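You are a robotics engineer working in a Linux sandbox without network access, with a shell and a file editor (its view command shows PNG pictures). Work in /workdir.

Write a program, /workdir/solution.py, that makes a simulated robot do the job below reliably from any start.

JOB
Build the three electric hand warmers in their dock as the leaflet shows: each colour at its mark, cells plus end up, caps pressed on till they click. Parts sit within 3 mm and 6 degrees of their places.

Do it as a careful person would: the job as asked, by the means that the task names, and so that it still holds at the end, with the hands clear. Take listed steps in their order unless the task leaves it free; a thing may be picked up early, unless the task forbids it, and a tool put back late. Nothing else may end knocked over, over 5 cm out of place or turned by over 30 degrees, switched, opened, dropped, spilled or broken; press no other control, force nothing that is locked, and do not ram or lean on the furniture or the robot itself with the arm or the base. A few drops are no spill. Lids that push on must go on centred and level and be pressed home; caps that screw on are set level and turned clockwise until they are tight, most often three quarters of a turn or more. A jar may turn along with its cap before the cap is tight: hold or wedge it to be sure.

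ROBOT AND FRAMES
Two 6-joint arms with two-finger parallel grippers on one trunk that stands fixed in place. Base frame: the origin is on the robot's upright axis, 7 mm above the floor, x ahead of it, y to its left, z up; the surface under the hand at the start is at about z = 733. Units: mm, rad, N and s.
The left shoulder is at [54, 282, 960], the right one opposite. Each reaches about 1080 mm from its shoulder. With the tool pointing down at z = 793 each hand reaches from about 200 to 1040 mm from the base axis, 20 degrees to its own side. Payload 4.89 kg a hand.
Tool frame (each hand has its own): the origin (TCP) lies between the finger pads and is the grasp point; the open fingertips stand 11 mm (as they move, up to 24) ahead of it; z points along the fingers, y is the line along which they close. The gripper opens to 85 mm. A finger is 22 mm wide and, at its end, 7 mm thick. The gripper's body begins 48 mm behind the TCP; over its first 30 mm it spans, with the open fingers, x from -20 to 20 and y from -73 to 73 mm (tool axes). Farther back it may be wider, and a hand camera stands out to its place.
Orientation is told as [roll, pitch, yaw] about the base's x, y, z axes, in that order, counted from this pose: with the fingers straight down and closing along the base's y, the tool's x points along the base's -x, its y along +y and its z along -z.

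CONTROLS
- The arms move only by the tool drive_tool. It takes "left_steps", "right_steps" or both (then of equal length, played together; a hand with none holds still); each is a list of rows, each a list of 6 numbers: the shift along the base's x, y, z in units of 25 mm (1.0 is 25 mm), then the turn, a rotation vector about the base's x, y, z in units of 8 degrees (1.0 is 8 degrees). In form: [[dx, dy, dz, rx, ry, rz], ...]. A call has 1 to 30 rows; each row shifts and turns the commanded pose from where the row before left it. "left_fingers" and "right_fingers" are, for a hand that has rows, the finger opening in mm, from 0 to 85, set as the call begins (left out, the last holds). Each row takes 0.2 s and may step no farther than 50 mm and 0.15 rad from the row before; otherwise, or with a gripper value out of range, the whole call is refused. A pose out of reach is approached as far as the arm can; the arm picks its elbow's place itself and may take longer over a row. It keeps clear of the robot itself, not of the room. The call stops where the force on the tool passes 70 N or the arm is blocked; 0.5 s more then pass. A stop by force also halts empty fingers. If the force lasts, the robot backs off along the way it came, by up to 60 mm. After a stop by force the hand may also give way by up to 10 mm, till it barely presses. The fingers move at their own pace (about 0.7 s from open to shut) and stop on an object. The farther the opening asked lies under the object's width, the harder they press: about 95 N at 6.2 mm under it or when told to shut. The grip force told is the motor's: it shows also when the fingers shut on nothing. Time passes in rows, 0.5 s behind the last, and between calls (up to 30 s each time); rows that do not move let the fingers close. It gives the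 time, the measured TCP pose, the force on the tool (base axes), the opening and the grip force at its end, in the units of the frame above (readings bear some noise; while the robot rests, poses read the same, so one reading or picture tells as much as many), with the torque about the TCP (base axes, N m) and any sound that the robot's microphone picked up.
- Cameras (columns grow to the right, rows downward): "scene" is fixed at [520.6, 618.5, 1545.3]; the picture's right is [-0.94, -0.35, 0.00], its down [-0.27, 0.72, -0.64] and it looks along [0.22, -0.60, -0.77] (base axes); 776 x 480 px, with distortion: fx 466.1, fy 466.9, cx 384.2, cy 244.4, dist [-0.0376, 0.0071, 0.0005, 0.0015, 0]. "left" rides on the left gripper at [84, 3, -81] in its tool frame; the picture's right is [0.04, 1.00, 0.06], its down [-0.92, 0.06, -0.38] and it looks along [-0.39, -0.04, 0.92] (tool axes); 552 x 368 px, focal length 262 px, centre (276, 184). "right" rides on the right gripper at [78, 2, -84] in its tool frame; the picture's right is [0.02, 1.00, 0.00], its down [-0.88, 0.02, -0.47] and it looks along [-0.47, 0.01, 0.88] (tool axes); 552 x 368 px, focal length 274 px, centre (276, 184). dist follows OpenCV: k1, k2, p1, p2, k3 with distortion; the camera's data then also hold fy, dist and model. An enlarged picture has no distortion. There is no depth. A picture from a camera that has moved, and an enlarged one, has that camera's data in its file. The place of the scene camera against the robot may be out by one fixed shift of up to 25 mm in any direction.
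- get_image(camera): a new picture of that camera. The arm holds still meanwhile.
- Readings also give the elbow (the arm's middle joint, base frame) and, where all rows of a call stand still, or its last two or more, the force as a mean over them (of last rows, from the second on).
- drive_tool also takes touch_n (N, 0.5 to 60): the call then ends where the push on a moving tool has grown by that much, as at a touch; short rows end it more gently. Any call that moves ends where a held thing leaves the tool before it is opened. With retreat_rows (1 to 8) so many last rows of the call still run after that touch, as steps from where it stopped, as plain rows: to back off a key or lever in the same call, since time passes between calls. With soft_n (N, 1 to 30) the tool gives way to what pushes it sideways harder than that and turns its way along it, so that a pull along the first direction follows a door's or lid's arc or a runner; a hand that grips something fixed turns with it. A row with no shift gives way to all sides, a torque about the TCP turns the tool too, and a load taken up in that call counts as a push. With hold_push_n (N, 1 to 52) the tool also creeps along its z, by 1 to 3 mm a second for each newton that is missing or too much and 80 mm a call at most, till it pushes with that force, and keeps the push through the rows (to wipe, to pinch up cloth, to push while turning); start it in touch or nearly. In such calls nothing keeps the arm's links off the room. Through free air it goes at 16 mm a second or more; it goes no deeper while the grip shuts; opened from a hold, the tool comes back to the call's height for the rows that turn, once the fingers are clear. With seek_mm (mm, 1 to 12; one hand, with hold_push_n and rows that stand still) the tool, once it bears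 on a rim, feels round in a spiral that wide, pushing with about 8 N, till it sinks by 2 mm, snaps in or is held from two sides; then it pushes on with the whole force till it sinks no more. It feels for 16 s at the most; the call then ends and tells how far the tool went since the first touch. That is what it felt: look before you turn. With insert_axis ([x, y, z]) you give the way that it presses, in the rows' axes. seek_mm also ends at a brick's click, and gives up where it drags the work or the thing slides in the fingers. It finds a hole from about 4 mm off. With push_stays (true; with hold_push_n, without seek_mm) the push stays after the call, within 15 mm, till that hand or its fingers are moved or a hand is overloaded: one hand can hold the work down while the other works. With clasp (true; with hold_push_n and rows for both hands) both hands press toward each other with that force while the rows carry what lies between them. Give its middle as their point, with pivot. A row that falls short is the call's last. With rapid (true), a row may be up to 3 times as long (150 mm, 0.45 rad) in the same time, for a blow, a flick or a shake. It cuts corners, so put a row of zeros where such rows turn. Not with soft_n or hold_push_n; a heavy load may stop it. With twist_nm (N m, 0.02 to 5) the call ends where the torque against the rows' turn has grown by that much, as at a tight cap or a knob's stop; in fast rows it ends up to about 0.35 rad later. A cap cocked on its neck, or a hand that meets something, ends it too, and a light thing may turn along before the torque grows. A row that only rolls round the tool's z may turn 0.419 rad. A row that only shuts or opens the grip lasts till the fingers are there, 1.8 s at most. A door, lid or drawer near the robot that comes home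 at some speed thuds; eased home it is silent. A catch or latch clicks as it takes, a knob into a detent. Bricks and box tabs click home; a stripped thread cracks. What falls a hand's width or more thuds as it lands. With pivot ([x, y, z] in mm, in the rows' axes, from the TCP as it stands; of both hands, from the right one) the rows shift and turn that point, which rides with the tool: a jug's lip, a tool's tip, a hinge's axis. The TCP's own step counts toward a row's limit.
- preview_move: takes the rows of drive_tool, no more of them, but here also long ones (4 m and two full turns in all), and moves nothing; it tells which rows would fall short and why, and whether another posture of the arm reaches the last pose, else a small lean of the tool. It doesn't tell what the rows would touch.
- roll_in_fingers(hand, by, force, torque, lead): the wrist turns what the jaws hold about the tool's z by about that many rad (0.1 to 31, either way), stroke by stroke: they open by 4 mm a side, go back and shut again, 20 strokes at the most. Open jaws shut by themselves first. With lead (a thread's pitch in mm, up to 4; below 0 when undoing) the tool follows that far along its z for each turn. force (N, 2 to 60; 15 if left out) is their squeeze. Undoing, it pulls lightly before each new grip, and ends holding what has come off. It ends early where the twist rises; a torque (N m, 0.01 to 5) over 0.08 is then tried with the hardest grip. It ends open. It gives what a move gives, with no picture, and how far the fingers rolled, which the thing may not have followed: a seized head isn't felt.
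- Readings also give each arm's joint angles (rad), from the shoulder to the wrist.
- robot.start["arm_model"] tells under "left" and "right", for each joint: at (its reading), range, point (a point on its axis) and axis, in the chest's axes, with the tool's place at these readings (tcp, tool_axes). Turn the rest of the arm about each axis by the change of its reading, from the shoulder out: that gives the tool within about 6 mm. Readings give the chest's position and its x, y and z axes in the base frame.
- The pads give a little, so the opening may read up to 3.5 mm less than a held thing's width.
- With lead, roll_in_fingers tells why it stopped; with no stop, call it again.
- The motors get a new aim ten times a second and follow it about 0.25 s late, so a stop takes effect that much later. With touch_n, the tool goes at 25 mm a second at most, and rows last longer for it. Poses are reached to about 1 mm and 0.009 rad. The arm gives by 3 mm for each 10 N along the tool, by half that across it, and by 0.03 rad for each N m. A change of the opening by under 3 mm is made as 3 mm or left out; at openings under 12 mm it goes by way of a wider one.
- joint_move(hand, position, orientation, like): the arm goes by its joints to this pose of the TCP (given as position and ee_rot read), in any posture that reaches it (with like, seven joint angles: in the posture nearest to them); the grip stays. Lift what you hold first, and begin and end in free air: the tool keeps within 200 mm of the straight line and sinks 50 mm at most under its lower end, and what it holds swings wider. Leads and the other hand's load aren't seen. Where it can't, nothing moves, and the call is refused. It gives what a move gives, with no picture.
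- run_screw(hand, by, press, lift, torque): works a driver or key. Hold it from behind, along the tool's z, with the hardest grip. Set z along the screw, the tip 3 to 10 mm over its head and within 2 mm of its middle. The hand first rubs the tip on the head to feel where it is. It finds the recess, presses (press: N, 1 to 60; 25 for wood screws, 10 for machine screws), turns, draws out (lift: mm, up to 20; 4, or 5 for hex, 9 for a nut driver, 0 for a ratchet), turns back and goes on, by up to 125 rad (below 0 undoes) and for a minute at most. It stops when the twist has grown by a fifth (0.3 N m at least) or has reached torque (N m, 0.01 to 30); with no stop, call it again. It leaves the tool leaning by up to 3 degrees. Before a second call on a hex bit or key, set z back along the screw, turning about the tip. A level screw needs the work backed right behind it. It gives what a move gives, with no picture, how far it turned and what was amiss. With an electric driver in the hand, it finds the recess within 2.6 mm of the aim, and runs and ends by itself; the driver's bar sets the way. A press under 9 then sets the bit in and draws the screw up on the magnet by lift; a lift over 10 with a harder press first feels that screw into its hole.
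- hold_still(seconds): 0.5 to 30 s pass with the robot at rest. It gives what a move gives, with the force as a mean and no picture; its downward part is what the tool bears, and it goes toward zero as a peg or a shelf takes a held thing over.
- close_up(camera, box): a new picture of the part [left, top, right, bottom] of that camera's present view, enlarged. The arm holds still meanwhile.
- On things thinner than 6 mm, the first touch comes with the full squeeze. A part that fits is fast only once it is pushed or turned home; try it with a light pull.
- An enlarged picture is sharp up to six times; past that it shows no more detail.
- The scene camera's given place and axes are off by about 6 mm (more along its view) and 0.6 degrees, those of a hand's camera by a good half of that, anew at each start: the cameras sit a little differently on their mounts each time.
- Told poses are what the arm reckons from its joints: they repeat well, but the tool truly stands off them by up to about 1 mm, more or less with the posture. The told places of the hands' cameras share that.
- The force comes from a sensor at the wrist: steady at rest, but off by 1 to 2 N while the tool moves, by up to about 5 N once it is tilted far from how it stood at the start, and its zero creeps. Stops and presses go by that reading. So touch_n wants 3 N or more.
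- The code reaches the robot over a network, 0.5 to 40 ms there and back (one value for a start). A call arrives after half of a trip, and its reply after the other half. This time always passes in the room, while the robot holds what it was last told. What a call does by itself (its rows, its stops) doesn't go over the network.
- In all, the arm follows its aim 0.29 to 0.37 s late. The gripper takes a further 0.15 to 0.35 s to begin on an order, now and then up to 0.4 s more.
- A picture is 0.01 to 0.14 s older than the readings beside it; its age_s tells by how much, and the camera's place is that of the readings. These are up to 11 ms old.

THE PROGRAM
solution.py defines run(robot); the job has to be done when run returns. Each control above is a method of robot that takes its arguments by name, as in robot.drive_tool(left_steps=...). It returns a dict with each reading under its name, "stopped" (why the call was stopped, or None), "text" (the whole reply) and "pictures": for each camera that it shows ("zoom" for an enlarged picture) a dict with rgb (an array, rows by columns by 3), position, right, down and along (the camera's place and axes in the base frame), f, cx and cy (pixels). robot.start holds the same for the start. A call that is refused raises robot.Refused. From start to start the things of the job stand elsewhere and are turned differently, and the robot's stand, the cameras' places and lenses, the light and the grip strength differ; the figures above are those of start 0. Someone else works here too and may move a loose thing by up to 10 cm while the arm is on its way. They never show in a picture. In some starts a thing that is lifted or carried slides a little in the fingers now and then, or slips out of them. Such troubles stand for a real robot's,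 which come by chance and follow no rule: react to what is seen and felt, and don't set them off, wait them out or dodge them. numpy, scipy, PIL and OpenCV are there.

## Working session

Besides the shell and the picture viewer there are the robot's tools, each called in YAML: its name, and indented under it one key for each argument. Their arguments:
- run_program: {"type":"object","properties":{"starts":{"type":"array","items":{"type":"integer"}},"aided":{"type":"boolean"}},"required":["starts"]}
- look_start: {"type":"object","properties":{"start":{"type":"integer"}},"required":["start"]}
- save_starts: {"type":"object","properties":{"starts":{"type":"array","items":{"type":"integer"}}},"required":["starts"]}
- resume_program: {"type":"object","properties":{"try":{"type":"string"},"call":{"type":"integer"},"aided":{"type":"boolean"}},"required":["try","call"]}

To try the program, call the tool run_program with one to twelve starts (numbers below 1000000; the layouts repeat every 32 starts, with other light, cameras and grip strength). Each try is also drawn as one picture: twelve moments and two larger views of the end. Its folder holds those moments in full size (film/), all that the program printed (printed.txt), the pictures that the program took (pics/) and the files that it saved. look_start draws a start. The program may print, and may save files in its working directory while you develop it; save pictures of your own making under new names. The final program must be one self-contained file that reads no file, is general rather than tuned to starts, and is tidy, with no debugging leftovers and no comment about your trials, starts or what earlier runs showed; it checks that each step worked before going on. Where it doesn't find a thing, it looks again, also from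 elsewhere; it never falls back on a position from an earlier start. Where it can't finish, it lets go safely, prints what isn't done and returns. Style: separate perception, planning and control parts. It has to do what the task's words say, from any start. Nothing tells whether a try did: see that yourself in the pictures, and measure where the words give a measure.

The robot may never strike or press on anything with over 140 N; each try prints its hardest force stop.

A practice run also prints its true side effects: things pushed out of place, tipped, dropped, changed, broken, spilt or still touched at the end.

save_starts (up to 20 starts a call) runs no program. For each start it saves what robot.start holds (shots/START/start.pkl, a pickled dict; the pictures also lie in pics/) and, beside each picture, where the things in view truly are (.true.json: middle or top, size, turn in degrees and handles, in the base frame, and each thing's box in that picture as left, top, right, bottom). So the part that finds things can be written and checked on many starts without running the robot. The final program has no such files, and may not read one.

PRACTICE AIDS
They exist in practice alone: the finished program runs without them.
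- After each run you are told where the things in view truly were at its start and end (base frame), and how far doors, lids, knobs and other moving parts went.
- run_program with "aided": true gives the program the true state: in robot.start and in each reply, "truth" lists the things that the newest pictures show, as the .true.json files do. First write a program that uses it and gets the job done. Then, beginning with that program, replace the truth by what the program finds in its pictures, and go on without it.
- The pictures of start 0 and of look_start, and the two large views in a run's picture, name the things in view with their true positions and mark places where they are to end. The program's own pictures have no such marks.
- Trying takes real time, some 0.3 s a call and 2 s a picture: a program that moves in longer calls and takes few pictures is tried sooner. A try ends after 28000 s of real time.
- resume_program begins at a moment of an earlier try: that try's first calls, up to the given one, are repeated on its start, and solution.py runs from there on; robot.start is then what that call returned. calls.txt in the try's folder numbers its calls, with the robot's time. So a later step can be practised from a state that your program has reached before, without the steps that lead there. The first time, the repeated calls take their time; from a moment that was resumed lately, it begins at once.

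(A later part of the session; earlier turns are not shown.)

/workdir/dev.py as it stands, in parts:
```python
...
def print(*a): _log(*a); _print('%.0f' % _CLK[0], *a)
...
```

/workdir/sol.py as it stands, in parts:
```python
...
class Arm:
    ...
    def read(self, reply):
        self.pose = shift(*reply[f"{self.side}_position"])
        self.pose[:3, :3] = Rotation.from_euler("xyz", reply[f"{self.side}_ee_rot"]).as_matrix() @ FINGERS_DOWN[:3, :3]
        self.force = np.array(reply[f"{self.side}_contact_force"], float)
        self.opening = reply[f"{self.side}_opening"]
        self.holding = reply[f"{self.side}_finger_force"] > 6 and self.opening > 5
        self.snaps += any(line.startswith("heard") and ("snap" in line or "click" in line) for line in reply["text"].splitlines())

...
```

View /workdir/tmp/m.png

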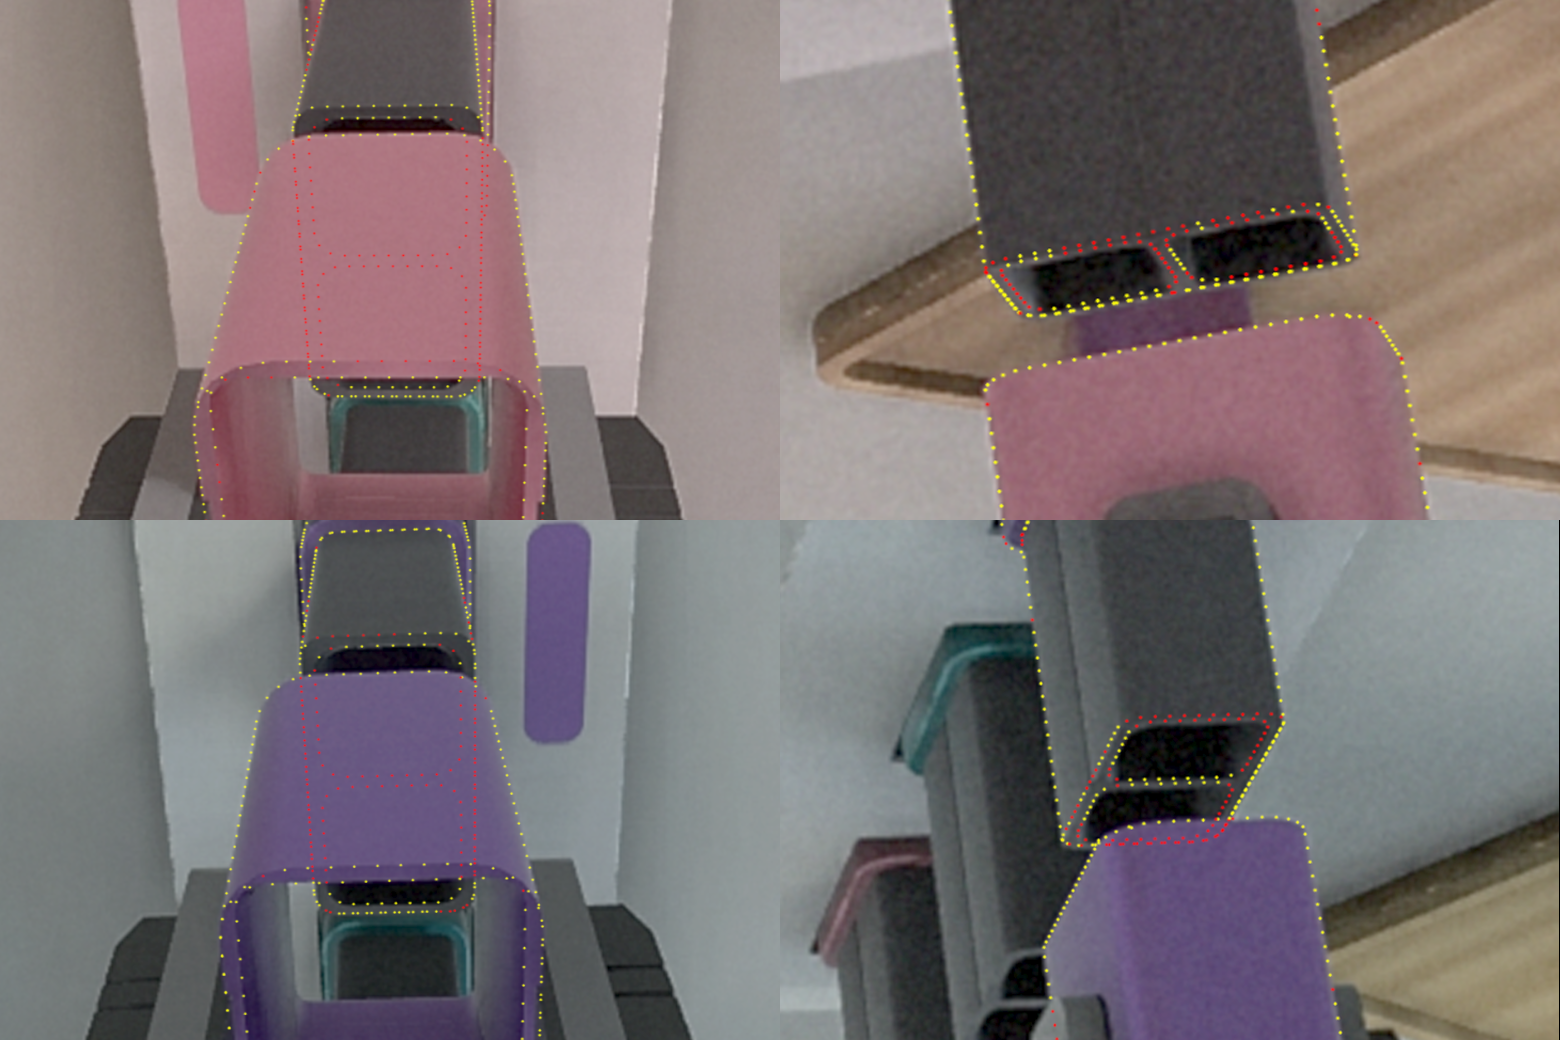

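```bash
cd /workdir && cat > att.py <<'E'
"""att.py glob: per move, the number of stops in insertion"""
import sys,glob,re,collections
st=collections.defaultdict(list)
for f in sorted(sum((glob.glob(f'/workdir/runs/{g}/log.txt') for g in sys.argv[1:]),[])):
    for blk in open(f).read().split(' MOVE ')[1:]:
        m=re.match(r"#(\d+) \('(?:\w+ )?(\w+?)[UDBN] .*?'(left|right)', 'cost \S+ w (\S+) tilt (\d+)', '",blk)
        if not m: continue
        blk=re.split('SEAT|Setback',blk)[0]; looks=len(set(re.findall(r'fit #(\d+) \w+ 2 ',blk)))-1 if ' reg ' in blk else blk.count('seat #')
        if looks>0: st[m[2],f.split('/')[-2][:3],float(m[4])>36].append('%s:%s t%s x%d'%(f.split('start')[1].split('/')[0],m[1],m[5],looks) if looks>1 else None)
for k in sorted(st): print(k,len(st[k]),[x for x in st[k] if x])
E
./py att.py '011*' '012*' '013*'
```

```text
('bridge', '011', False) 11 []
('bridge', '011', True) 9 []
('bridge', '012', False) 4 []
('bridge', '012', True) 4 []
('bridge', '013', False) 7 []
('bridge', '013', True) 10 []
('cap', '011', False) 12 ['6:377 t24 x2']
('cap', '011', True) 7 []
('cap', '012', False) 3 []
('cap', '012', True) 3 []
('cap', '013', False) 9 []
('cap', '013', True) 6 []
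('cell', '011', False) 47 ['9:350 t0 x4']
('cell', '012', False) 18 []
('cell', '013', False) 36 []
('core', '011', False) 19 ['1:252 t24 x4', '3:152 t24 x4']
('core', '011', True) 5 []
('core', '012', False) 6 []
('core', '012', True) 3 []
('core', '013', False) 9 []
('core', '013', True) 9 ['35:318 t50 x2']
('shell', '011', False) 20 ['1:280 t0 x2', '3:180 t0 x2', '6:158 t0 x2', '7:331 t0 x2', '9:169 t24 x2', '9:187 t24 x2']
('shell', '011', True) 4 ['7:297 t16 x2']
('shell', '012', False) 5 ['7:361 t0 x2']
('shell', '012', True) 4 ['7:195 t16 x2']
('shell', '013', False) 10 ['32:281 t0 x5', '32:430 t0 x3', '35:489 t8 x2', '35:634 t24 x5', '36:417 t0 x5', '36:582 t16 x2']
('shell', '013', True) 9 ['40:292 t0 x2', '43:401 t8 x2', '43:520 t16 x2']
```

```bash
cd /workdir && ls && wc -l src/* && cat build.py && cat dev.py && cat stress.py
```

```text
att.py
build.py
dbg.py
dev.py
ed.py
exp
lg
mont.py
pics
py
replay.py
runs
shots
show.py
sol.py
solution.py
src
start0
stress.py
tmp
truthlib.py
  232 src/1_models.py
  255 src/2_vision.py
   88 src/3_dock.py
  157 src/4_room.py
  231 src/5_parts.py
  204 src/6_bench.py
  380 src/7_plan.py
   99 src/8_control.py
  304 src/9_job.py
 1950 total
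import glob,sys
src=''.join(open(f).read() for f in sorted(glob.glob('/workdir/src/[0-9]*.py')))
open('/workdir/sol.py','w').write(src)
if len(sys.argv)>1:
    extra=''.join(open(f).read() for f in sys.argv[1:] if f!='final')
    open('/workdir/solution.py','w').write(src+extra)


# ---- development harness ----
import pickle as _pk, time as _tm, traceback as _tb
np.set_printoptions(precision=1, suppress=True, linewidth=200)
_LOG = []; _REC = []; _CLK = [0]
def _log(*a): _LOG.append('%6.1f ' % _CLK[0] + ' '.join(str(x) for x in a))
def _rest(p):
    z = p.pose[2]; return 'U' if z[2] > .7 else 'D' if z[2] < -.7 else 'B' if abs(z[1]) > .7 else 'N'
def _ps(p): return '%s%s m%.2f %s y%d t%d' % (p, _rest(p), p.merit, p.middle, heading(p.pose[:3, 0]), angle_between(p.pose[:3, 2], UP))
class _Rob:
    def __init__(s, r): s.r = r; s.start = r.start; s.Refused = r.Refused; _REC.append(('start', {}, r.start))
    def __getattr__(s, n):
        def call(**k):
            r = getattr(s.r, n)(**k); _REC.append((n, k, r)); _CLK[0] = r.get('clock', _CLK[0])
            if n == 'drive_tool':
                side = 'left' if 'left_steps' in k else 'right'
                ex = [l[:130] for l in r['text'].split('\n') if not l.startswith(('left_', 'right_', 'chest', 'clock', 'left joints', 'right joints', 'mean'))]
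                if ex or r['stopped'] or np.linalg.norm(r[side + '_contact_force']) > (6 if r[side + '_opening'] > 14 else 45):
                    _log('   #%d' % (len(_REC) - 1), side[0], np.array(r[side + '_position']), 'F', np.array(r[side + '_contact_force']), 'op', r[side + '_opening'], r[side + '_finger_force'], ex)
            return r
        return call
def _wrap(owner, name, after):
    f = getattr(owner, name) if owner else globals()[name]
    def g(*a, **k):
        t = _tm.process_time(); r = f(*a, **k); after(r, _tm.process_time() - t, *a); return r
    if owner: setattr(owner, name, g)
    else: globals()[name] = g
_wrap(None, 'calibrate', lambda r, t, *a: _log('dock', r[0][:3, 3], '%.1f s=%.4f' % (heading(r[0][:3, 0]), r[1])))
for _n in ('resting_candidates', 'askew_candidates'): _wrap(Bench, _n, lambda r, t, b, *a, _n=_n: r and _log(_n, len(r), 'cpu %.1f' % t))
_wrap(Bench, 'map_obstacles', lambda r, t, b, *a: _log('stock #%d' % (len(_REC) - 1), len(b.loose), 'of', sum(not s.filled for s in b.seats), ''.join('01'[s.filled] for s in b.seats), '\n   ' + '\n   '.join(map(_ps, b.loose)), '\n   obst', [(o[:, :2].mean(0).astype(int).tolist(), int(o[0, 2] - b.table), len(o)) for o in b.obstacles if len(o) < 1000]))
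_wrap(Planner, 'next_move', lambda m, t, *a: _log('MOVE #%d' % (len(_REC) - 1), m and (_ps(m.part), m.side, 'cost %.1f w %.1f tilt %d' % (m.cost, m.width, angle_between(m.grasp[:3, 2], -UP)), str(m.seat) if m.seat else m.spot[:3, 3]), 'cpu %.1f' % t))
_wrap(None, 'refit', lambda r, t, p, v, *a: len(v) <= 2 and a and type(a[0]) is list and r.merit > .3 and _log('   fit #%d' % (len(_REC) - 1), p.kind, len(v), 'm%.2f' % r.merit, 'd', r.middle - p.middle, as_vector(r.pose @ inverse(p.pose))[3:]))
_wrap(None, 'fit_pose', lambda r, t, sh, p, v, fr, *a: list(fr) == [1, 1, 1, .3, .3, .3] and _log('   reg %.2f' % r[1], (r[0] - p)[:3, 3], as_vector(inverse(v[0].pose) @ r[0] @ inverse(p) @ v[0].pose)))
_wrap(Job, 'check_seat', lambda r, t, j, seat, *a: _log('   SEAT', seat.offset))
_run = run
_print = print
def print(*a): _log(*a); _print('%.0f' % _CLK[0], *a)
def run(robot):
    try: _run(_Rob(robot))
    except Exception: print(_tb.format_exc()[-900:])
    _print('calls', len(_REC), 'pics', sum(n != 'drive_tool' for n, _, _ in _REC))
    if not getattr(robot, 'offline', 0) == 1:
        open('log.txt', 'w').write('\n'.join(_LOG) + '\n'); _pk.dump(_REC, open('rec.pkl', 'wb'))

# ---- stress harness: drops parts on purpose ----
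_cross = Job.cross; _DROPS = []; _RNG = []
def _dropping(job, arm, goal, fingers=None):
    if not _RNG: _RNG.append(np.random.default_rng(int(job.robot.start['pictures']['scene']['rgb'].sum()) + SEED))
    rng = _RNG[0]
    if arm.load and job.progress() not in _DROPS and len(_DROPS) < MOST and rng.random() < CHANCE[arm.load.kind]:
        _DROPS.append(job.progress())
        poses = Terrain(job.bench).path(arm.side, arm.aim, goal, arm.opening, arm.load)
        k = rng.integers(1, len(poses) - 2); up = shift(z=rng.uniform(0, 25))
        arm.go([up @ p for p in poses[:k]], 25.0)
        lost = arm.carried(); arm.load = None
        _log('DROP', _ps(lost), 'at', k, 'of', len(poses))
        arm.go([up @ p for p in poses[k:k + 2]], 40.0, fingers=arm.opening + 3.5)
        raise Setback(f"the {lost} was dropped on purpose")
    if arm.load: _DROPS_OK.add(job.progress())
    return _cross(job, arm, goal, fingers)
_DROPS_OK = set()
Job.cross = _dropping
SEED, MOST, CHANCE = 0, 7, dict(core=.4, shell=.4, cell=.25, bridge=.4, cap=.5)
```

```bash
cd /workdir && cat src/1_models.py src/8_control.py
```

```text
"""Builds three electric hand warmers in their dock.

The file has five parts: models (the shapes of the parts and of the hand), perception
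(finding those shapes in pictures), planning (grasps and paths), control (driving the
arms) and the job itself.  Lengths are in mm, poses are 4 x 4 matrices.
"""
import collections
import copy
import functools
import itertools
from dataclasses import dataclass, replace

import cv2
import numpy as np
from scipy import ndimage
from scipy.optimize import least_squares, linear_sum_assignment
from scipy.spatial import ConvexHull
from scipy.spatial.transform import Rotation

# ======================================================================================
# Models
# ======================================================================================

SIDES = {"left": 1, "right": -1}
COLOURS = ("pink", "teal", "purple")
TOP, AROUND, BOTTOM = 1, 0, -1
UP = np.array([0.0, 0.0, 1.0])
FINGERS_DOWN = np.diag([-1.0, 1.0, -1.0, 1.0])


def shift(x=0.0, y=0.0, z=0.0):
    pose = np.eye(4)
    pose[:3, 3] = x, y, z
    return pose


def turn(x=0.0, y=0.0, z=0.0):
    """The pose of a rotation vector given in degrees."""
    pose = np.eye(4)
    pose[:3, :3] = cv2.Rodrigues(np.radians([x, y, z]))[0]
    return pose


def inverse(pose):
    out = np.eye(4)
    out[:3, :3] = pose[:3, :3].T
    out[:3, 3] = -pose[:3, 3] @ pose[:3, :3]
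    return out


def apply(pose, points):
    return np.asarray(points) @ pose[:3, :3].T + pose[:3, 3]


def placed(pose, position):
    """The same orientation at another position."""
    out = pose.copy()
    out[:3, 3] = position
    return out


def nudge(vector):
    """The pose of a six-vector: a shift and a rotation vector in degrees."""
    return shift(*vector[:3]) @ turn(*vector[3:6])


def as_vector(pose):
    return np.r_[pose[:3, 3], Rotation.from_matrix(pose[:3, :3]).as_rotvec(degrees=True)]


def unit(vector):
    return vector / (np.linalg.norm(vector, axis=-1, keepdims=True) + 1e-12)


def angle_between(a, b):
    return np.degrees(np.arccos(np.clip(unit(a) @ unit(b), -1, 1)))


def heading(vector):
    return np.degrees(np.arctan2(vector[1], vector[0]))


def wrapped(degrees):
    return (degrees + 180) % 360 - 180


def ring(length, width, radius, z, x=0.0, y=0.0):
    """The outline of a level rectangle with rounded corners."""
    corners = []
    for k, (sx, sy) in enumerate([(1, 1), (-1, 1), (-1, -1), (1, -1)]):
        angles = np.pi / 2 * (k + np.linspace(0, 1, 7 if radius else 1))
        corners.append(np.c_[x + sx * (length / 2 - radius) + radius * np.cos(angles),
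                             y + sy * (width / 2 - radius) + radius * np.sin(angles),
                             np.full(len(angles), z)])
    return np.vstack(corners)


def circle(diameter, z):
    return ring(diameter, diameter, diameter / 2, z)


def solid(*rings):
    return np.vstack(rings)


def box_corners(low, high):
    return np.array(list(itertools.product(*zip(low, high))), float)


def spread(outline, gap):
    """Evenly spaced points along a closed outline, and its direction at each."""
    legs = np.roll(outline, -1, 0) - outline
    ends = np.cumsum(np.linalg.norm(legs, axis=1))
    count = max(int(ends[-1] / gap), 4)
    along = (np.arange(count) + 0.5) * ends[-1] / count
    leg = np.searchsorted(ends, along)
    direction = unit(legs[leg])
    return outline[leg] + legs[leg] - direction * (ends[leg] - along)[:, None], direction


class Shape:
    """What a thing looks like: convex solids, lines drawn on them, and patches of paint.

    A patch is given by its paint, the end that it lies on (TOP, BOTTOM or AROUND) and some outlines.
    """

    def __init__(self, solids, lines=(), patches=(), scale=1.0):
        self.solids = [points * scale for points in solids]
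        self.lines = [points * scale for points in lines]
        self.patches = [(paint, end, np.vstack([spread(outline * scale, 6)[0] for outline in outlines]))
                        for paint, end, outlines in patches]
        self.faces = [np.unique(ConvexHull(points).equations.round(5), axis=0) for points in self.solids]
        self.corners = np.vstack(self.solids)
        self.low, self.high = self.corners.min(0), self.corners.max(0)
        self.size = self.high - self.low
        self.middle = (self.low + self.high) / 2

    def hides(self, points, eye):
        """Which of the points the shape covers as seen from the eye, all in its own frame."""
        hidden = np.zeros(len(points), bool)
        for faces in self.faces:
            height = points @ faces[:, :3].T + faces[:, 3] + 0.15
            slope = (eye - points) @ faces[:, :3].T + 1e-9
            crossing = -height / slope
            hidden |= np.where(slope < 0, crossing, 0).max(1).clip(0) < np.where(slope > 0, crossing, 1).min(1)
        return hidden


# Nominal sizes; the whole set is larger or smaller by a scale that is measured on the dock.
DOCK_PITCH = 85.0
DOCK_HEIGHT = 24.0
POCKET_DEPTH = 10.0
MARK_OFFSET = -31.0
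BAY_OFFSET = 11.0


def dock_shape(scale):
    """The dock, with its origin in the middle of its top."""
    top = ring(280, 90, 16.5, 0)
    lines = [top]
    for x in (-DOCK_PITCH, 0, DOCK_PITCH):
        lines += [ring(52.5, 30.75, 0, 0, x), ring(43.4, 11.1, 4.3, 1, x, MARK_OFFSET)]
    return Shape([solid(top, ring(280, 90, 16.5, -DOCK_HEIGHT))], lines, scale=scale)


def part_shapes(scale):
    """The parts, upright, each with its origin in the middle of its underside."""
    def case(z, inset=0.0):
        return ring(51.3 - 2 * inset, 30 - 2 * inset, max(7.5 - inset, 1), z)

    def body(z, inset=0.0):
        return ring(45.6 - 2 * inset, 24.3 - 2 * inset, 3.7 - inset, z)

    def block(z, inset=0.0):
        return ring(45.2 - 2 * inset, 23.7 - 2 * inset, max(3.25 - inset, 1), z)

    bays = [ring(20.3, 20.3, 3.5, 63.7, x) for x in (-BAY_OFFSET, BAY_OFFSET)]
    mouth = ring(49.7, 28.4, 6, 0)
    return {
        "core": Shape([solid(case(0, 1.8), case(2), case(14.2)), solid(body(14.2), body(63.7))],
                      [body(63.7), body(14.3), *bays],
                      [("dark", AROUND, [body(22), body(38), body(54), body(63.7, 2)]),
                       ("tint", AROUND, [case(6), case(11), case(14.2, 1.4), case(0, 6)])], scale),
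        "shell": Shape([solid(case(0), case(44))],
                       [case(44), ring(48.05, 26.65, 2.5, 44), mouth],
                       [("tint", AROUND, [case(8), case(22), case(36), case(44, 0.8)])], scale),
        "cap": Shape([solid(case(0), case(32), case(33.6, 1.5))],
                     [circle(9.1, 34.1), mouth],
                     [("tint", AROUND, [case(6), case(17), case(28), case(33.6, 5)]),
                      ("pale", TOP, [circle(4, 34.1)]), ("not pale", BOTTOM, [circle(4, 0)])], scale),
        "cell": Shape([solid(circle(15.4, 0), circle(18.15, 1.4), circle(18.15, 62.3), circle(15.4, 63.7))],
                      [circle(13.75, 64.3), circle(8, 65.2)],
                      [("green", AROUND, [circle(18.15, z) for z in (22, 34, 46, 58)]),
                       ("not green", TOP, [circle(8, 65.2)]), ("green", BOTTOM, [circle(8, 0)])], scale),
        "bridge": Shape([solid(block(0), block(9.9), block(11, 1.1)), solid(circle(8.1, 11), circle(8.1, 14.5))],
                        [ring(31.9, 6.6, 0, 11.2), circle(8.1, 14.5)],
                        [("dark", AROUND, [block(5), block(11, 2.5), block(11, 4.5)]),
                         ("pale", TOP, [circle(3.5, 14.5)]), ("not pale", BOTTOM, [circle(3.5, 0)])], scale),
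    }


PAD_WIDTH = 22.0
PAD_LENGTH = 37.5
FULL_OPENING = 85.0


def fingertip(opening):
    """How far the fingertips stand ahead of the TCP; they swing forward as they close."""
    return 11 + np.sqrt(57.5 ** 2 - (37 - (FULL_OPENING - opening) / 2) ** 2) - 44


def mirrored(boxes):
    return boxes + [((x0, -y1, z0), (x1, -y0, z1)) for (x0, y0, z0), (x1, y1, z1) in boxes]


def pad_shape(opening):
    """The two finger pads in the tool frame."""
    face = ring(PAD_WIDTH, 2 * PAD_LENGTH, 4.5, 0)[:, :2]
    face[:, 1] = face[:, 1].clip(0) + fingertip(opening) - PAD_LENGTH
    return Shape([solid(*(np.insert(face, 1, side * (opening / 2 + y), 1) for y in (0, 6.6))) for side in (1, -1)])


def gripper_boxes(opening):
    """The fingers and the palm as boxes (low corner, high corner) in the tool frame."""
    inner, tip = opening / 2, fingertip(opening)
    return mirrored([
        ((-11, inner, tip - PAD_LENGTH), (11, inner + 7, tip)),
        ((-8, inner + 7, tip - 40), (8, inner + 13.5, tip - 7)),
        ((-11, inner + 7, tip - 40), (11, inner + 21, tip - 32)),
        ((-20, inner, tip - 62), (20, inner + 33, tip - 38)),
        ((-20, 0, -100), (20, min(75, inner + 58), -48)),
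    ]) + [((-39, -44, -150), (39, 44, -64))]


# ======================================================================================
# Control
# ======================================================================================

class Setback(Exception):
    """A step did not work out, in the given tool pose if that may have been the reason."""

    def __init__(self, what, tool=None):
        super().__init__(what)
        self.tool = tool


class Arm:
    """One arm with its gripper and camera."""

    SQUEEZE = 5.0  # the fingers are told to close this far under a part's width

    def __init__(self, robot, side):
        self.robot, self.side = robot, side
        self.snaps = 0
        self.load = None  # the part in the hand, with its pose in the tool frame
        self.read(robot.start)
        self.aim = self.pose
        self.camera = Camera(robot.start["pictures"][side], self.pose)

    def read(self, reply):
        self.pose = shift(*reply[f"{self.side}_position"])
        self.pose[:3, :3] = Rotation.from_euler("xyz", reply[f"{self.side}_ee_rot"]).as_matrix() @ FINGERS_DOWN[:3, :3]
        self.force = np.array(reply[f"{self.side}_contact_force"], float)
        self.opening = reply[f"{self.side}_opening"]
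        self.holding = reply[f"{self.side}_finger_force"] > 6 and self.opening > 5
        self.snaps += any(line.startswith("heard") and ("snap" in line or "click" in line) for line in reply["text"].splitlines())

    def follow(self, poses, pace=48.0, fingers=None, **options):
        """Drives through the poses, `pace` mm a row at most; tells whether it got to the end."""
        rows, aims = [], [self.aim]
        for pose in poses:
            start = aims[-1]
            step = np.r_[pose[:3, 3] - start[:3, 3], as_vector(pose @ inverse(start))[3:]]
            count = int(np.ceil(max(np.linalg.norm(step[:3]) / pace, np.linalg.norm(step[3:]) / 8.4) - 1e-6))
            for share in np.arange(1, count + 1) / max(count, 1):
                rows.append((step / count / [25, 25, 25, 8, 8, 8]).tolist())
                aims.append(placed(turn(*share * step[3:]) @ start, start[:3, 3] + share * step[:3]))
        rows.append([0.0] * 6)
        if fingers is not None:
            options[f"{self.side}_fingers"] = float(np.clip(fingers, 0, FULL_OPENING))
        for first in range(0, len(rows), 30):
            reply = self.robot.drive_tool(**{f"{self.side}_steps": rows[first:first + 30]}, **options)
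            self.read(reply)
            if self.load and not self.holding:
                lost, self.load, self.aim = self.load, None, self.pose
                raise Setback(f"the {lost} slipped out of the fingers")
            if reply["stopped"]:
                self.aim = self.pose
                return False
        # The arm keeps its own aim; it can differ from the reading only by the arm's small steps.
        limit = np.repeat([0.6, 0.3], 3)
        self.aim = self.pose @ nudge(as_vector(inverse(self.pose) @ aims[-1]).clip(-limit, limit))
        return True

    def go(self, poses, pace=48.0, fingers=None):
        """Drives through poses in free air."""
        if not self.follow(poses, pace, fingers):
            raise Setback(f"the {self.side} arm was stopped on its way")

    def distance_to(self, pose):
        return np.linalg.norm((self.pose - pose)[:3, 3])

    def boxes(self):
        """Boxes round the hand, where it now is."""
        return [(self.pose, *box) for box in gripper_boxes(self.opening)]

    def carried(self):
        """The part in the hand, where it now is."""
        return replace(self.load, pose=self.pose @ self.load.pose)

    def rise(self, height, pace=20.0):
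        return self.follow([shift(z=height) @ self.aim], pace)

    def feel_to(self, pose, force):
        """Goes slowly to the pose, but stops at a touch; tells whether it got there."""
        return self.follow([pose], pace=5.0, touch_n=force)

    def set_fingers(self, opening):
        self.follow([], fingers=opening)

    def look(self):
        return View(self.robot.get_image(camera=self.side)["pictures"][self.side], self.camera, self.opening)

    def look_at(self, point, radius):
        """An enlarged view of a ball of this radius round the point."""
        x, y, depth = apply(inverse(self.pose @ self.camera.mount), point)
        frame = self.camera.frame
        half = frame / 2 * np.clip(2 * radius * self.camera.focal / depth / frame[1], 1 / 6, 1)
        middle = np.clip(self.camera.centre + self.camera.focal * np.array([x, y]) / depth, half, frame - half)
        box = np.rint([*(middle - half), *(middle + half)]).astype(int).tolist()
        return View(self.robot.close_up(camera=self.side, box=box)["pictures"]["zoom"], self.camera, self.opening)
```

```bash
cd /workdir && cat src/9_job.py
```

```text
# ======================================================================================
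# The job
# ======================================================================================

class Job:
    MOST_SETBACKS = 5  # for one part
    MOST_MOVES = 6  # for one part
    MOST_PRESS = 62.0
    MOST_PROUD = 1.8

    def __init__(self, robot):
        self.robot = robot
        self.arms = {side: Arm(robot, side) for side in SIDES}
        self.bench = self.planner = None

    # ---- getting about ----

    def travel(self, arm, goal, fingers=None):
        """Brings the arm to a pose in free air, with the other arm out of the way."""
        for other in self.arms.values():
            if other is not arm:
                self.park(other)
        self.cross(arm, goal, fingers)

    def park(self, arm):
        if arm.distance_to(parking_pose(arm.side)) > 10:
            self.cross(arm, parking_pose(arm.side), FULL_OPENING)

    def cross(self, arm, goal, fingers=None):
        poses = [goal]
        if self.bench:
            poses = Terrain(self.bench).path(arm.side, arm.aim, goal, max(arm.opening, fingers or 0), arm.load)
        arm.go(poses, 25.0 if arm.load else 48.0, fingers)

    # ---- looking ----

    def locate_trays(self):
        picture = self.robot.get_image(camera="scene")["pictures"]["scene"]
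        views = [View(picture, Camera(picture, np.eye(4)))]
        for x, y in ((560, 280), (680, 120), (680, 440)):
            for side, arm in self.arms.items():
                self.travel(arm, shift(x, y * SIDES[side], 1120) @ turn(y=-10) @ FINGERS_DOWN)
                views.append(arm.look())
            trays = find_trays(views, WORK_LEVEL + TRAY_RIM)
            if len(trays) >= 2:
                return trays
        raise Setback("the trays are not to be seen")

    def survey(self):
        """Looks the whole workplace over, starting with both arms parked, and brings the bench up to date."""
        far_views = [arm.look() for arm in self.arms.values()]
        trays = self.bench.trays if self.bench else self.locate_trays()
        overview = []
        for side, arm in reversed(self.arms.items()):
            for pose in survey_poses(side, trays):
                self.travel(arm, pose, FULL_OPENING)
                overview.append(arm.look())
        if not self.bench:
            self.locate_fixtures(overview)
        self.bench.loose, views = [], overview
        for find in (self.bench.resting_candidates, self.bench.askew_candidates):
            candidates = find(overview)
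            views = views + self.inspect(self.bench.shortlist(candidates, 0.36, spare=1))
            self.bench.take_stock(self.bench.loose + candidates, views)
        self.bench.map_obstacles(overview + far_views)

    def locate_fixtures(self, overview):
        found = find_dock(overview)
        if found is None:
            raise Setback("the dock is not to be seen")
        bench = Bench(overview, *calibrate(overview, *found))
        if len(bench.trays) < 2:
            raise Setback("the trays are not to be seen")
        self.bench, self.planner = bench, Planner(bench, {side: arm.camera for side, arm in self.arms.items()})

    def inspect(self, parts):
        """Enlarged views of all the parts, each from several sides, and of both ends of those that lie."""
        places, views = np.array(sorted((part.middle for part in parts), key=lambda place: -place[1])), []
        while len(places):
            group = np.linalg.norm(places - places[0], axis=1) < 300
            side, poses = inspection_poses((places[group].min(0) + places[group].max(0)) / 2)
            for pose in poses:
                self.travel(self.arms[side], pose, FULL_OPENING)
                left = places[group]
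                while len(left):
                    near = np.linalg.norm(left - left[0], axis=1) < 75
                    views.append(self.arms[side].look_at((left[near].min(0) + left[near].max(0)) / 2, 75))
                    left = left[~near]
            places = places[~group]
        return views + [self.look_from(end * part.pose[:3, 2] + UP, part.middle)
                        for part in parts if part.tipped == 1 for end in (TOP, BOTTOM)]

    def face(self, direction, point):
        """Brings an arm to where it sees the point from about that direction; tells which arm."""
        side, tool = self.planner.viewing(point, direction)
        self.travel(self.arms[side], tool, FULL_OPENING)
        return self.arms[side]

    def look_from(self, direction, point):
        return self.face(direction, point).look_at(point, 50)

    def watch(self, arm, point):
        """Exact views of a point over the dock, by the arm that is there and by the parked one."""
        other = next(other for other in self.arms.values() if other is not arm)
        blockers = arm.boxes() + ([arm.carried().box] if arm.load else [])
        return self.bench.registered([arm.look_at(point, 60), other.look_at(point, 60)], blockers)

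    # ---- taking and placing ----

    def take(self, arm, move):
        """Looks at the part from close above, and takes hold of it."""
        part, tool = move.part, move.part.pose @ move.grasp
        tips = apply(tool, pad_shape(move.width).corners)[:, 2].min()
        rise = part.corners[:, 2].max() - tips
        way = unit(UP - tool[:3, 1] * tool[2, 1])
        self.travel(arm, shift(*way * (rise + 25)) @ tool, move.width + FINGER_GAP)
        view = arm.look_at(part.middle, 48)
        seen = refit(part, [view], [1.5, 1.5, 0.7, 0.3, 0.3, 3], self.bench.blockers(but=part))
        if seen.merit < 0.5 or np.linalg.norm(seen.middle - part.middle) > 5:
            raise Setback(f"the {part} is no longer where it was", tool)
        tool = seen.pose @ move.grasp
        arm.go([shift(*way * (rise + 6)) @ tool], pace=12.0)
        arm.feel_to(tool, 6)
        if arm.distance_to(tool) > 2.5:
            raise Setback(f"the fingers met something on their way to the {part}", tool)
        pinch = [0, 0, fingertip(move.width)]
        x, _, z = apply(inverse(arm.pose) @ tool, pinch) - pinch
        arm.set_fingers(move.width - arm.SQUEEZE)
        if not arm.holding or abs(arm.opening - move.width) > 3.5:
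            arm.set_fingers(max(arm.opening, move.width) + FINGER_GAP)
            raise Setback(f"the fingers did not get the {part}", tool)
        self.bench.loose.remove(part)
        arm.load = replace(part, pose=shift(x, 0, z) @ inverse(move.grasp))

    def check_hold(self, arm, views):
        """Measures how the part sits between the fingers, where it may have slid down or swung."""
        held = arm.carried()
        pinch = shift(*apply(arm.pose, [0, 0, fingertip(arm.opening) - 6])) @ turn(z=heading(arm.pose[:3, 1]) - 90)
        blockers = arm.boxes() + self.bench.blockers() + self.bench.obstacle_boxes()
        slid, swung = (refit(held, views, freedom, blockers, frame=pinch, reaches=(16, 8, 4, 2, 1))
                       for freedom in ([0.7, 0.7, 6, 0.3, 0.6, 0.3], [4, 0.7, 6, 0.3, 10, 0.3]))
        seen = swung if swung.merit > slid.merit + 0.08 else slid
        if seen.merit < 0.45:
            raise Setback(f"the {held} does not sit in the fingers as it should")
        arm.load.pose = inverse(arm.pose) @ seen.pose

    def let_go(self, arm):
        top = arm.carried().corners[:, 2].max()
        arm.load = None
        arm.set_fingers(arm.opening + FINGER_GAP)
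        arm.rise(top + 25 - apply(arm.pose, pad_shape(arm.opening).corners)[:, 2].min())

    def set_down(self, arm, spot):
        """Puts the part on the table, and sees that it stays there."""
        self.travel(arm, shift(z=25) @ spot @ inverse(arm.load.pose))
        self.check_hold(arm, [arm.look_at(arm.carried().middle, 50)])
        tool = spot @ inverse(arm.load.pose)
        arm.go([shift(z=8) @ tool], pace=10.0)
        arm.feel_to(shift(z=-1) @ tool, 4)
        part = replace(arm.load, pose=spot)
        self.let_go(arm)
        views = [arm.look_at(part.middle, 48)]
        views.append(self.look_from(np.cross(UP, unit(views[0].eye - part.middle)) + UP, part.middle))
        part = judged(refit(part, views), views)
        if part.merit < 0.5:
            raise Setback(f"the {part} did not stay as it was set down")
        self.bench.loose.append(part)

    def insert(self, arm, seat, spin):
        """Lines the part up with its seat by sight and lowers it in by feel.

        A cap gets a single try, since a miss may have upset the bridge under it.
        """
        goal, entry = self.bench.aim_for(seat), ENTRY[seat.kind] * self.bench.scale
        planned = goal @ spin @ inverse(arm.load.pose)
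        self.travel(arm, shift(z=entry + 18) @ planned)
        for x, y in [(0, 0)] + [(0, 0), (1.5, 0), (-1.5, 0), (0, 1.5), (0, -1.5)] * (seat.kind != "cap"):
            self.check_hold(arm, self.watch(arm, apply(goal, [0, 0, entry + 10])))
            home = goal @ shift(x, y) @ spin @ inverse(arm.load.pose)
            if angle_between(home[:3, 2], planned[:3, 2]) > 15:
                break
            room = -Terrain(self.bench).intrusion(apply(home, hand_points(round(arm.opening + FINGER_GAP))), 0)
            arm.go([shift(z=entry + 10) @ home], pace=10.0)
            snaps = arm.snaps
            arm.feel_to(shift(z=max(-1.0, 1.0 - room)) @ home, 7)
            if arm.pose[2, 3] - home[2, 3] < entry - min(entry / 2, 14):
                self.let_go(arm)
                seat.filled, seat.clicked = True, arm.snaps > snaps
                return
            arm.rise(home[2, 3] + entry + 18 - arm.pose[2, 3], pace=10.0)
        raise Setback(f"the {arm.load} does not go into its place", planned)

    def check_seat(self, seat, arm):
        """Sees that the part is in its seat, with the arm over it; tells how proud it stands."""
        bench, part = self.bench, self.bench.part_at(seat)
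        views = self.watch(arm, part.top - 15 * UP)
        blockers = arm.boxes() + bench.seat_blockers(seat)
        seen = max((refit(replace(part, pose=shift(z=z) @ part.pose), views, [0.7, 0.7, 2, 1, 1, 1], blockers)
                    for z in np.arange(0, ENTRY[seat.kind], 7)), key=lambda fit: fit.merit)
        if seen.merit < 0.55 or not bench.entered(seen, seat):
            seat.filled = False
            raise Setback(f"the {seat} is not in its place")
        seat.offset = seen.top - part.top
        return seat.offset[2]

    def press(self, seat, force):
        """Presses on the part's top until it snaps or the force is reached; tells which arm did."""
        part = self.bench.part_at(seat)
        opening = {"shell": part.shape.size[1] - 4, "cap": 12.0}.get(seat.kind, 0.0)
        yaws = heading(part.pose[:3, 0]) + np.arange(0, 360, 180 if seat.kind == "shell" else 15)
        plan = self.planner.pressing(part.top, opening, yaws)
        if plan is None:
            raise Setback(f"the {seat} cannot be reached from above")
        arm, tool = self.arms[plan[0]], plan[1]
        self.travel(arm, shift(z=seat.offset[2] + 20) @ tool, opening)
        arm.go([shift(z=seat.offset[2] + 8) @ tool], pace=10.0)
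        snaps, unloaded = arm.snaps, arm.force[2]
        arm.feel_to(shift(z=-3) @ tool, 5)
        for _ in range(30):
            push = arm.force[2] - unloaded
            if arm.snaps > snaps or push > force - 3 or arm.pose[2, 3] < tool[2, 3] - 4:
                break
            arm.rise(-np.clip((force - push) / 3, 1, 3.5), pace=2.0)
        arm.rise(push / 2 + 25, pace=12.0)
        seat.clicked |= arm.snaps > snaps
        return arm

    def finish(self, seat, arm):
        """Sees that the part is home, pressing it where it is not; a cap is pressed until it clicks."""
        proud = self.check_seat(seat, arm)
        for _ in range(2):
            if proud > self.MOST_PROUD or (seat.kind == "cap" and not seat.clicked):
                proud = self.check_seat(seat, self.press(seat, self.MOST_PRESS))
        if proud > 2.8:
            raise Setback(f"the {seat} does not go home")
        if seat.kind == "cap" and not seat.clicked:
            print(f"The {seat} is pressed fully down, but no click was heard.")
        seat.done = True

    def advance(self):
        """Does the next thing toward the step whose turn it is."""
        kind = self.bench.step()
        for seat in self.bench.seats:
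            if seat.filled and not seat.done:
                return self.finish(seat, self.face(UP, self.bench.part_at(seat).top))
        move = self.planner.next_move(kind)
        if move is None:
            raise Setback(f"no {kind} is to be found where it can be taken")
        arm = self.arms[move.side]
        self.take(arm, move)
        if move.seat is None:
            return self.set_down(arm, move.spot @ move.spin)
        self.insert(arm, move.seat, move.spin)
        return self.finish(move.seat, arm)

    # ---- the whole ----

    def withdraw(self):
        """Lifts the hands clear, puts down what is still held and parks the arms."""
        for arm in self.arms.values():
            if arm.pose[2, 3] < WORK_LEVEL + 200:
                arm.rise(70)
            if arm.load:
                tool = self.planner.laying_aside(arm.side, arm.carried(), arm.pose, arm.opening)
                self.travel(arm, shift(z=40) @ tool)
                arm.feel_to(shift(z=-10) @ tool, 4)
                self.let_go(arm)
                arm.rise(50)
            self.park(arm)

    def undone(self):
        return [str(seat) for seat in self.bench.seats if not seat.done] if self.bench else ["everything"]

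    def progress(self):
        return len(self.bench.seated()) if self.bench else 0

    def build(self):
        """Works through the steps; after each setback it looks the workplace over anew."""
        setbacks = collections.Counter()
        while setbacks[self.progress()] <= self.MOST_SETBACKS + 1:
            try:
                self.withdraw()
                if not self.undone() or setbacks[self.progress()] >= self.MOST_SETBACKS:
                    return
                self.survey()
                moves = collections.Counter()
                while self.undone():
                    moves[self.progress()] += 1
                    if moves[self.progress()] > self.MOST_MOVES:
                        raise Setback(f"no {self.bench.step()} gets any nearer to its place")
                    self.advance()
            except (Setback, self.robot.Refused) as setback:
                print(f"Setback: {setback}.")
                setbacks[self.progress()] += 1
                if self.bench:
                    self.bench.doubt(getattr(setback, "tool", None))


def run(robot):
    job = Job(robot)
    job.build()
    print("Not done: " + ", ".join(job.undone()) + "." if job.undone() else "All three warmers are built.")
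```

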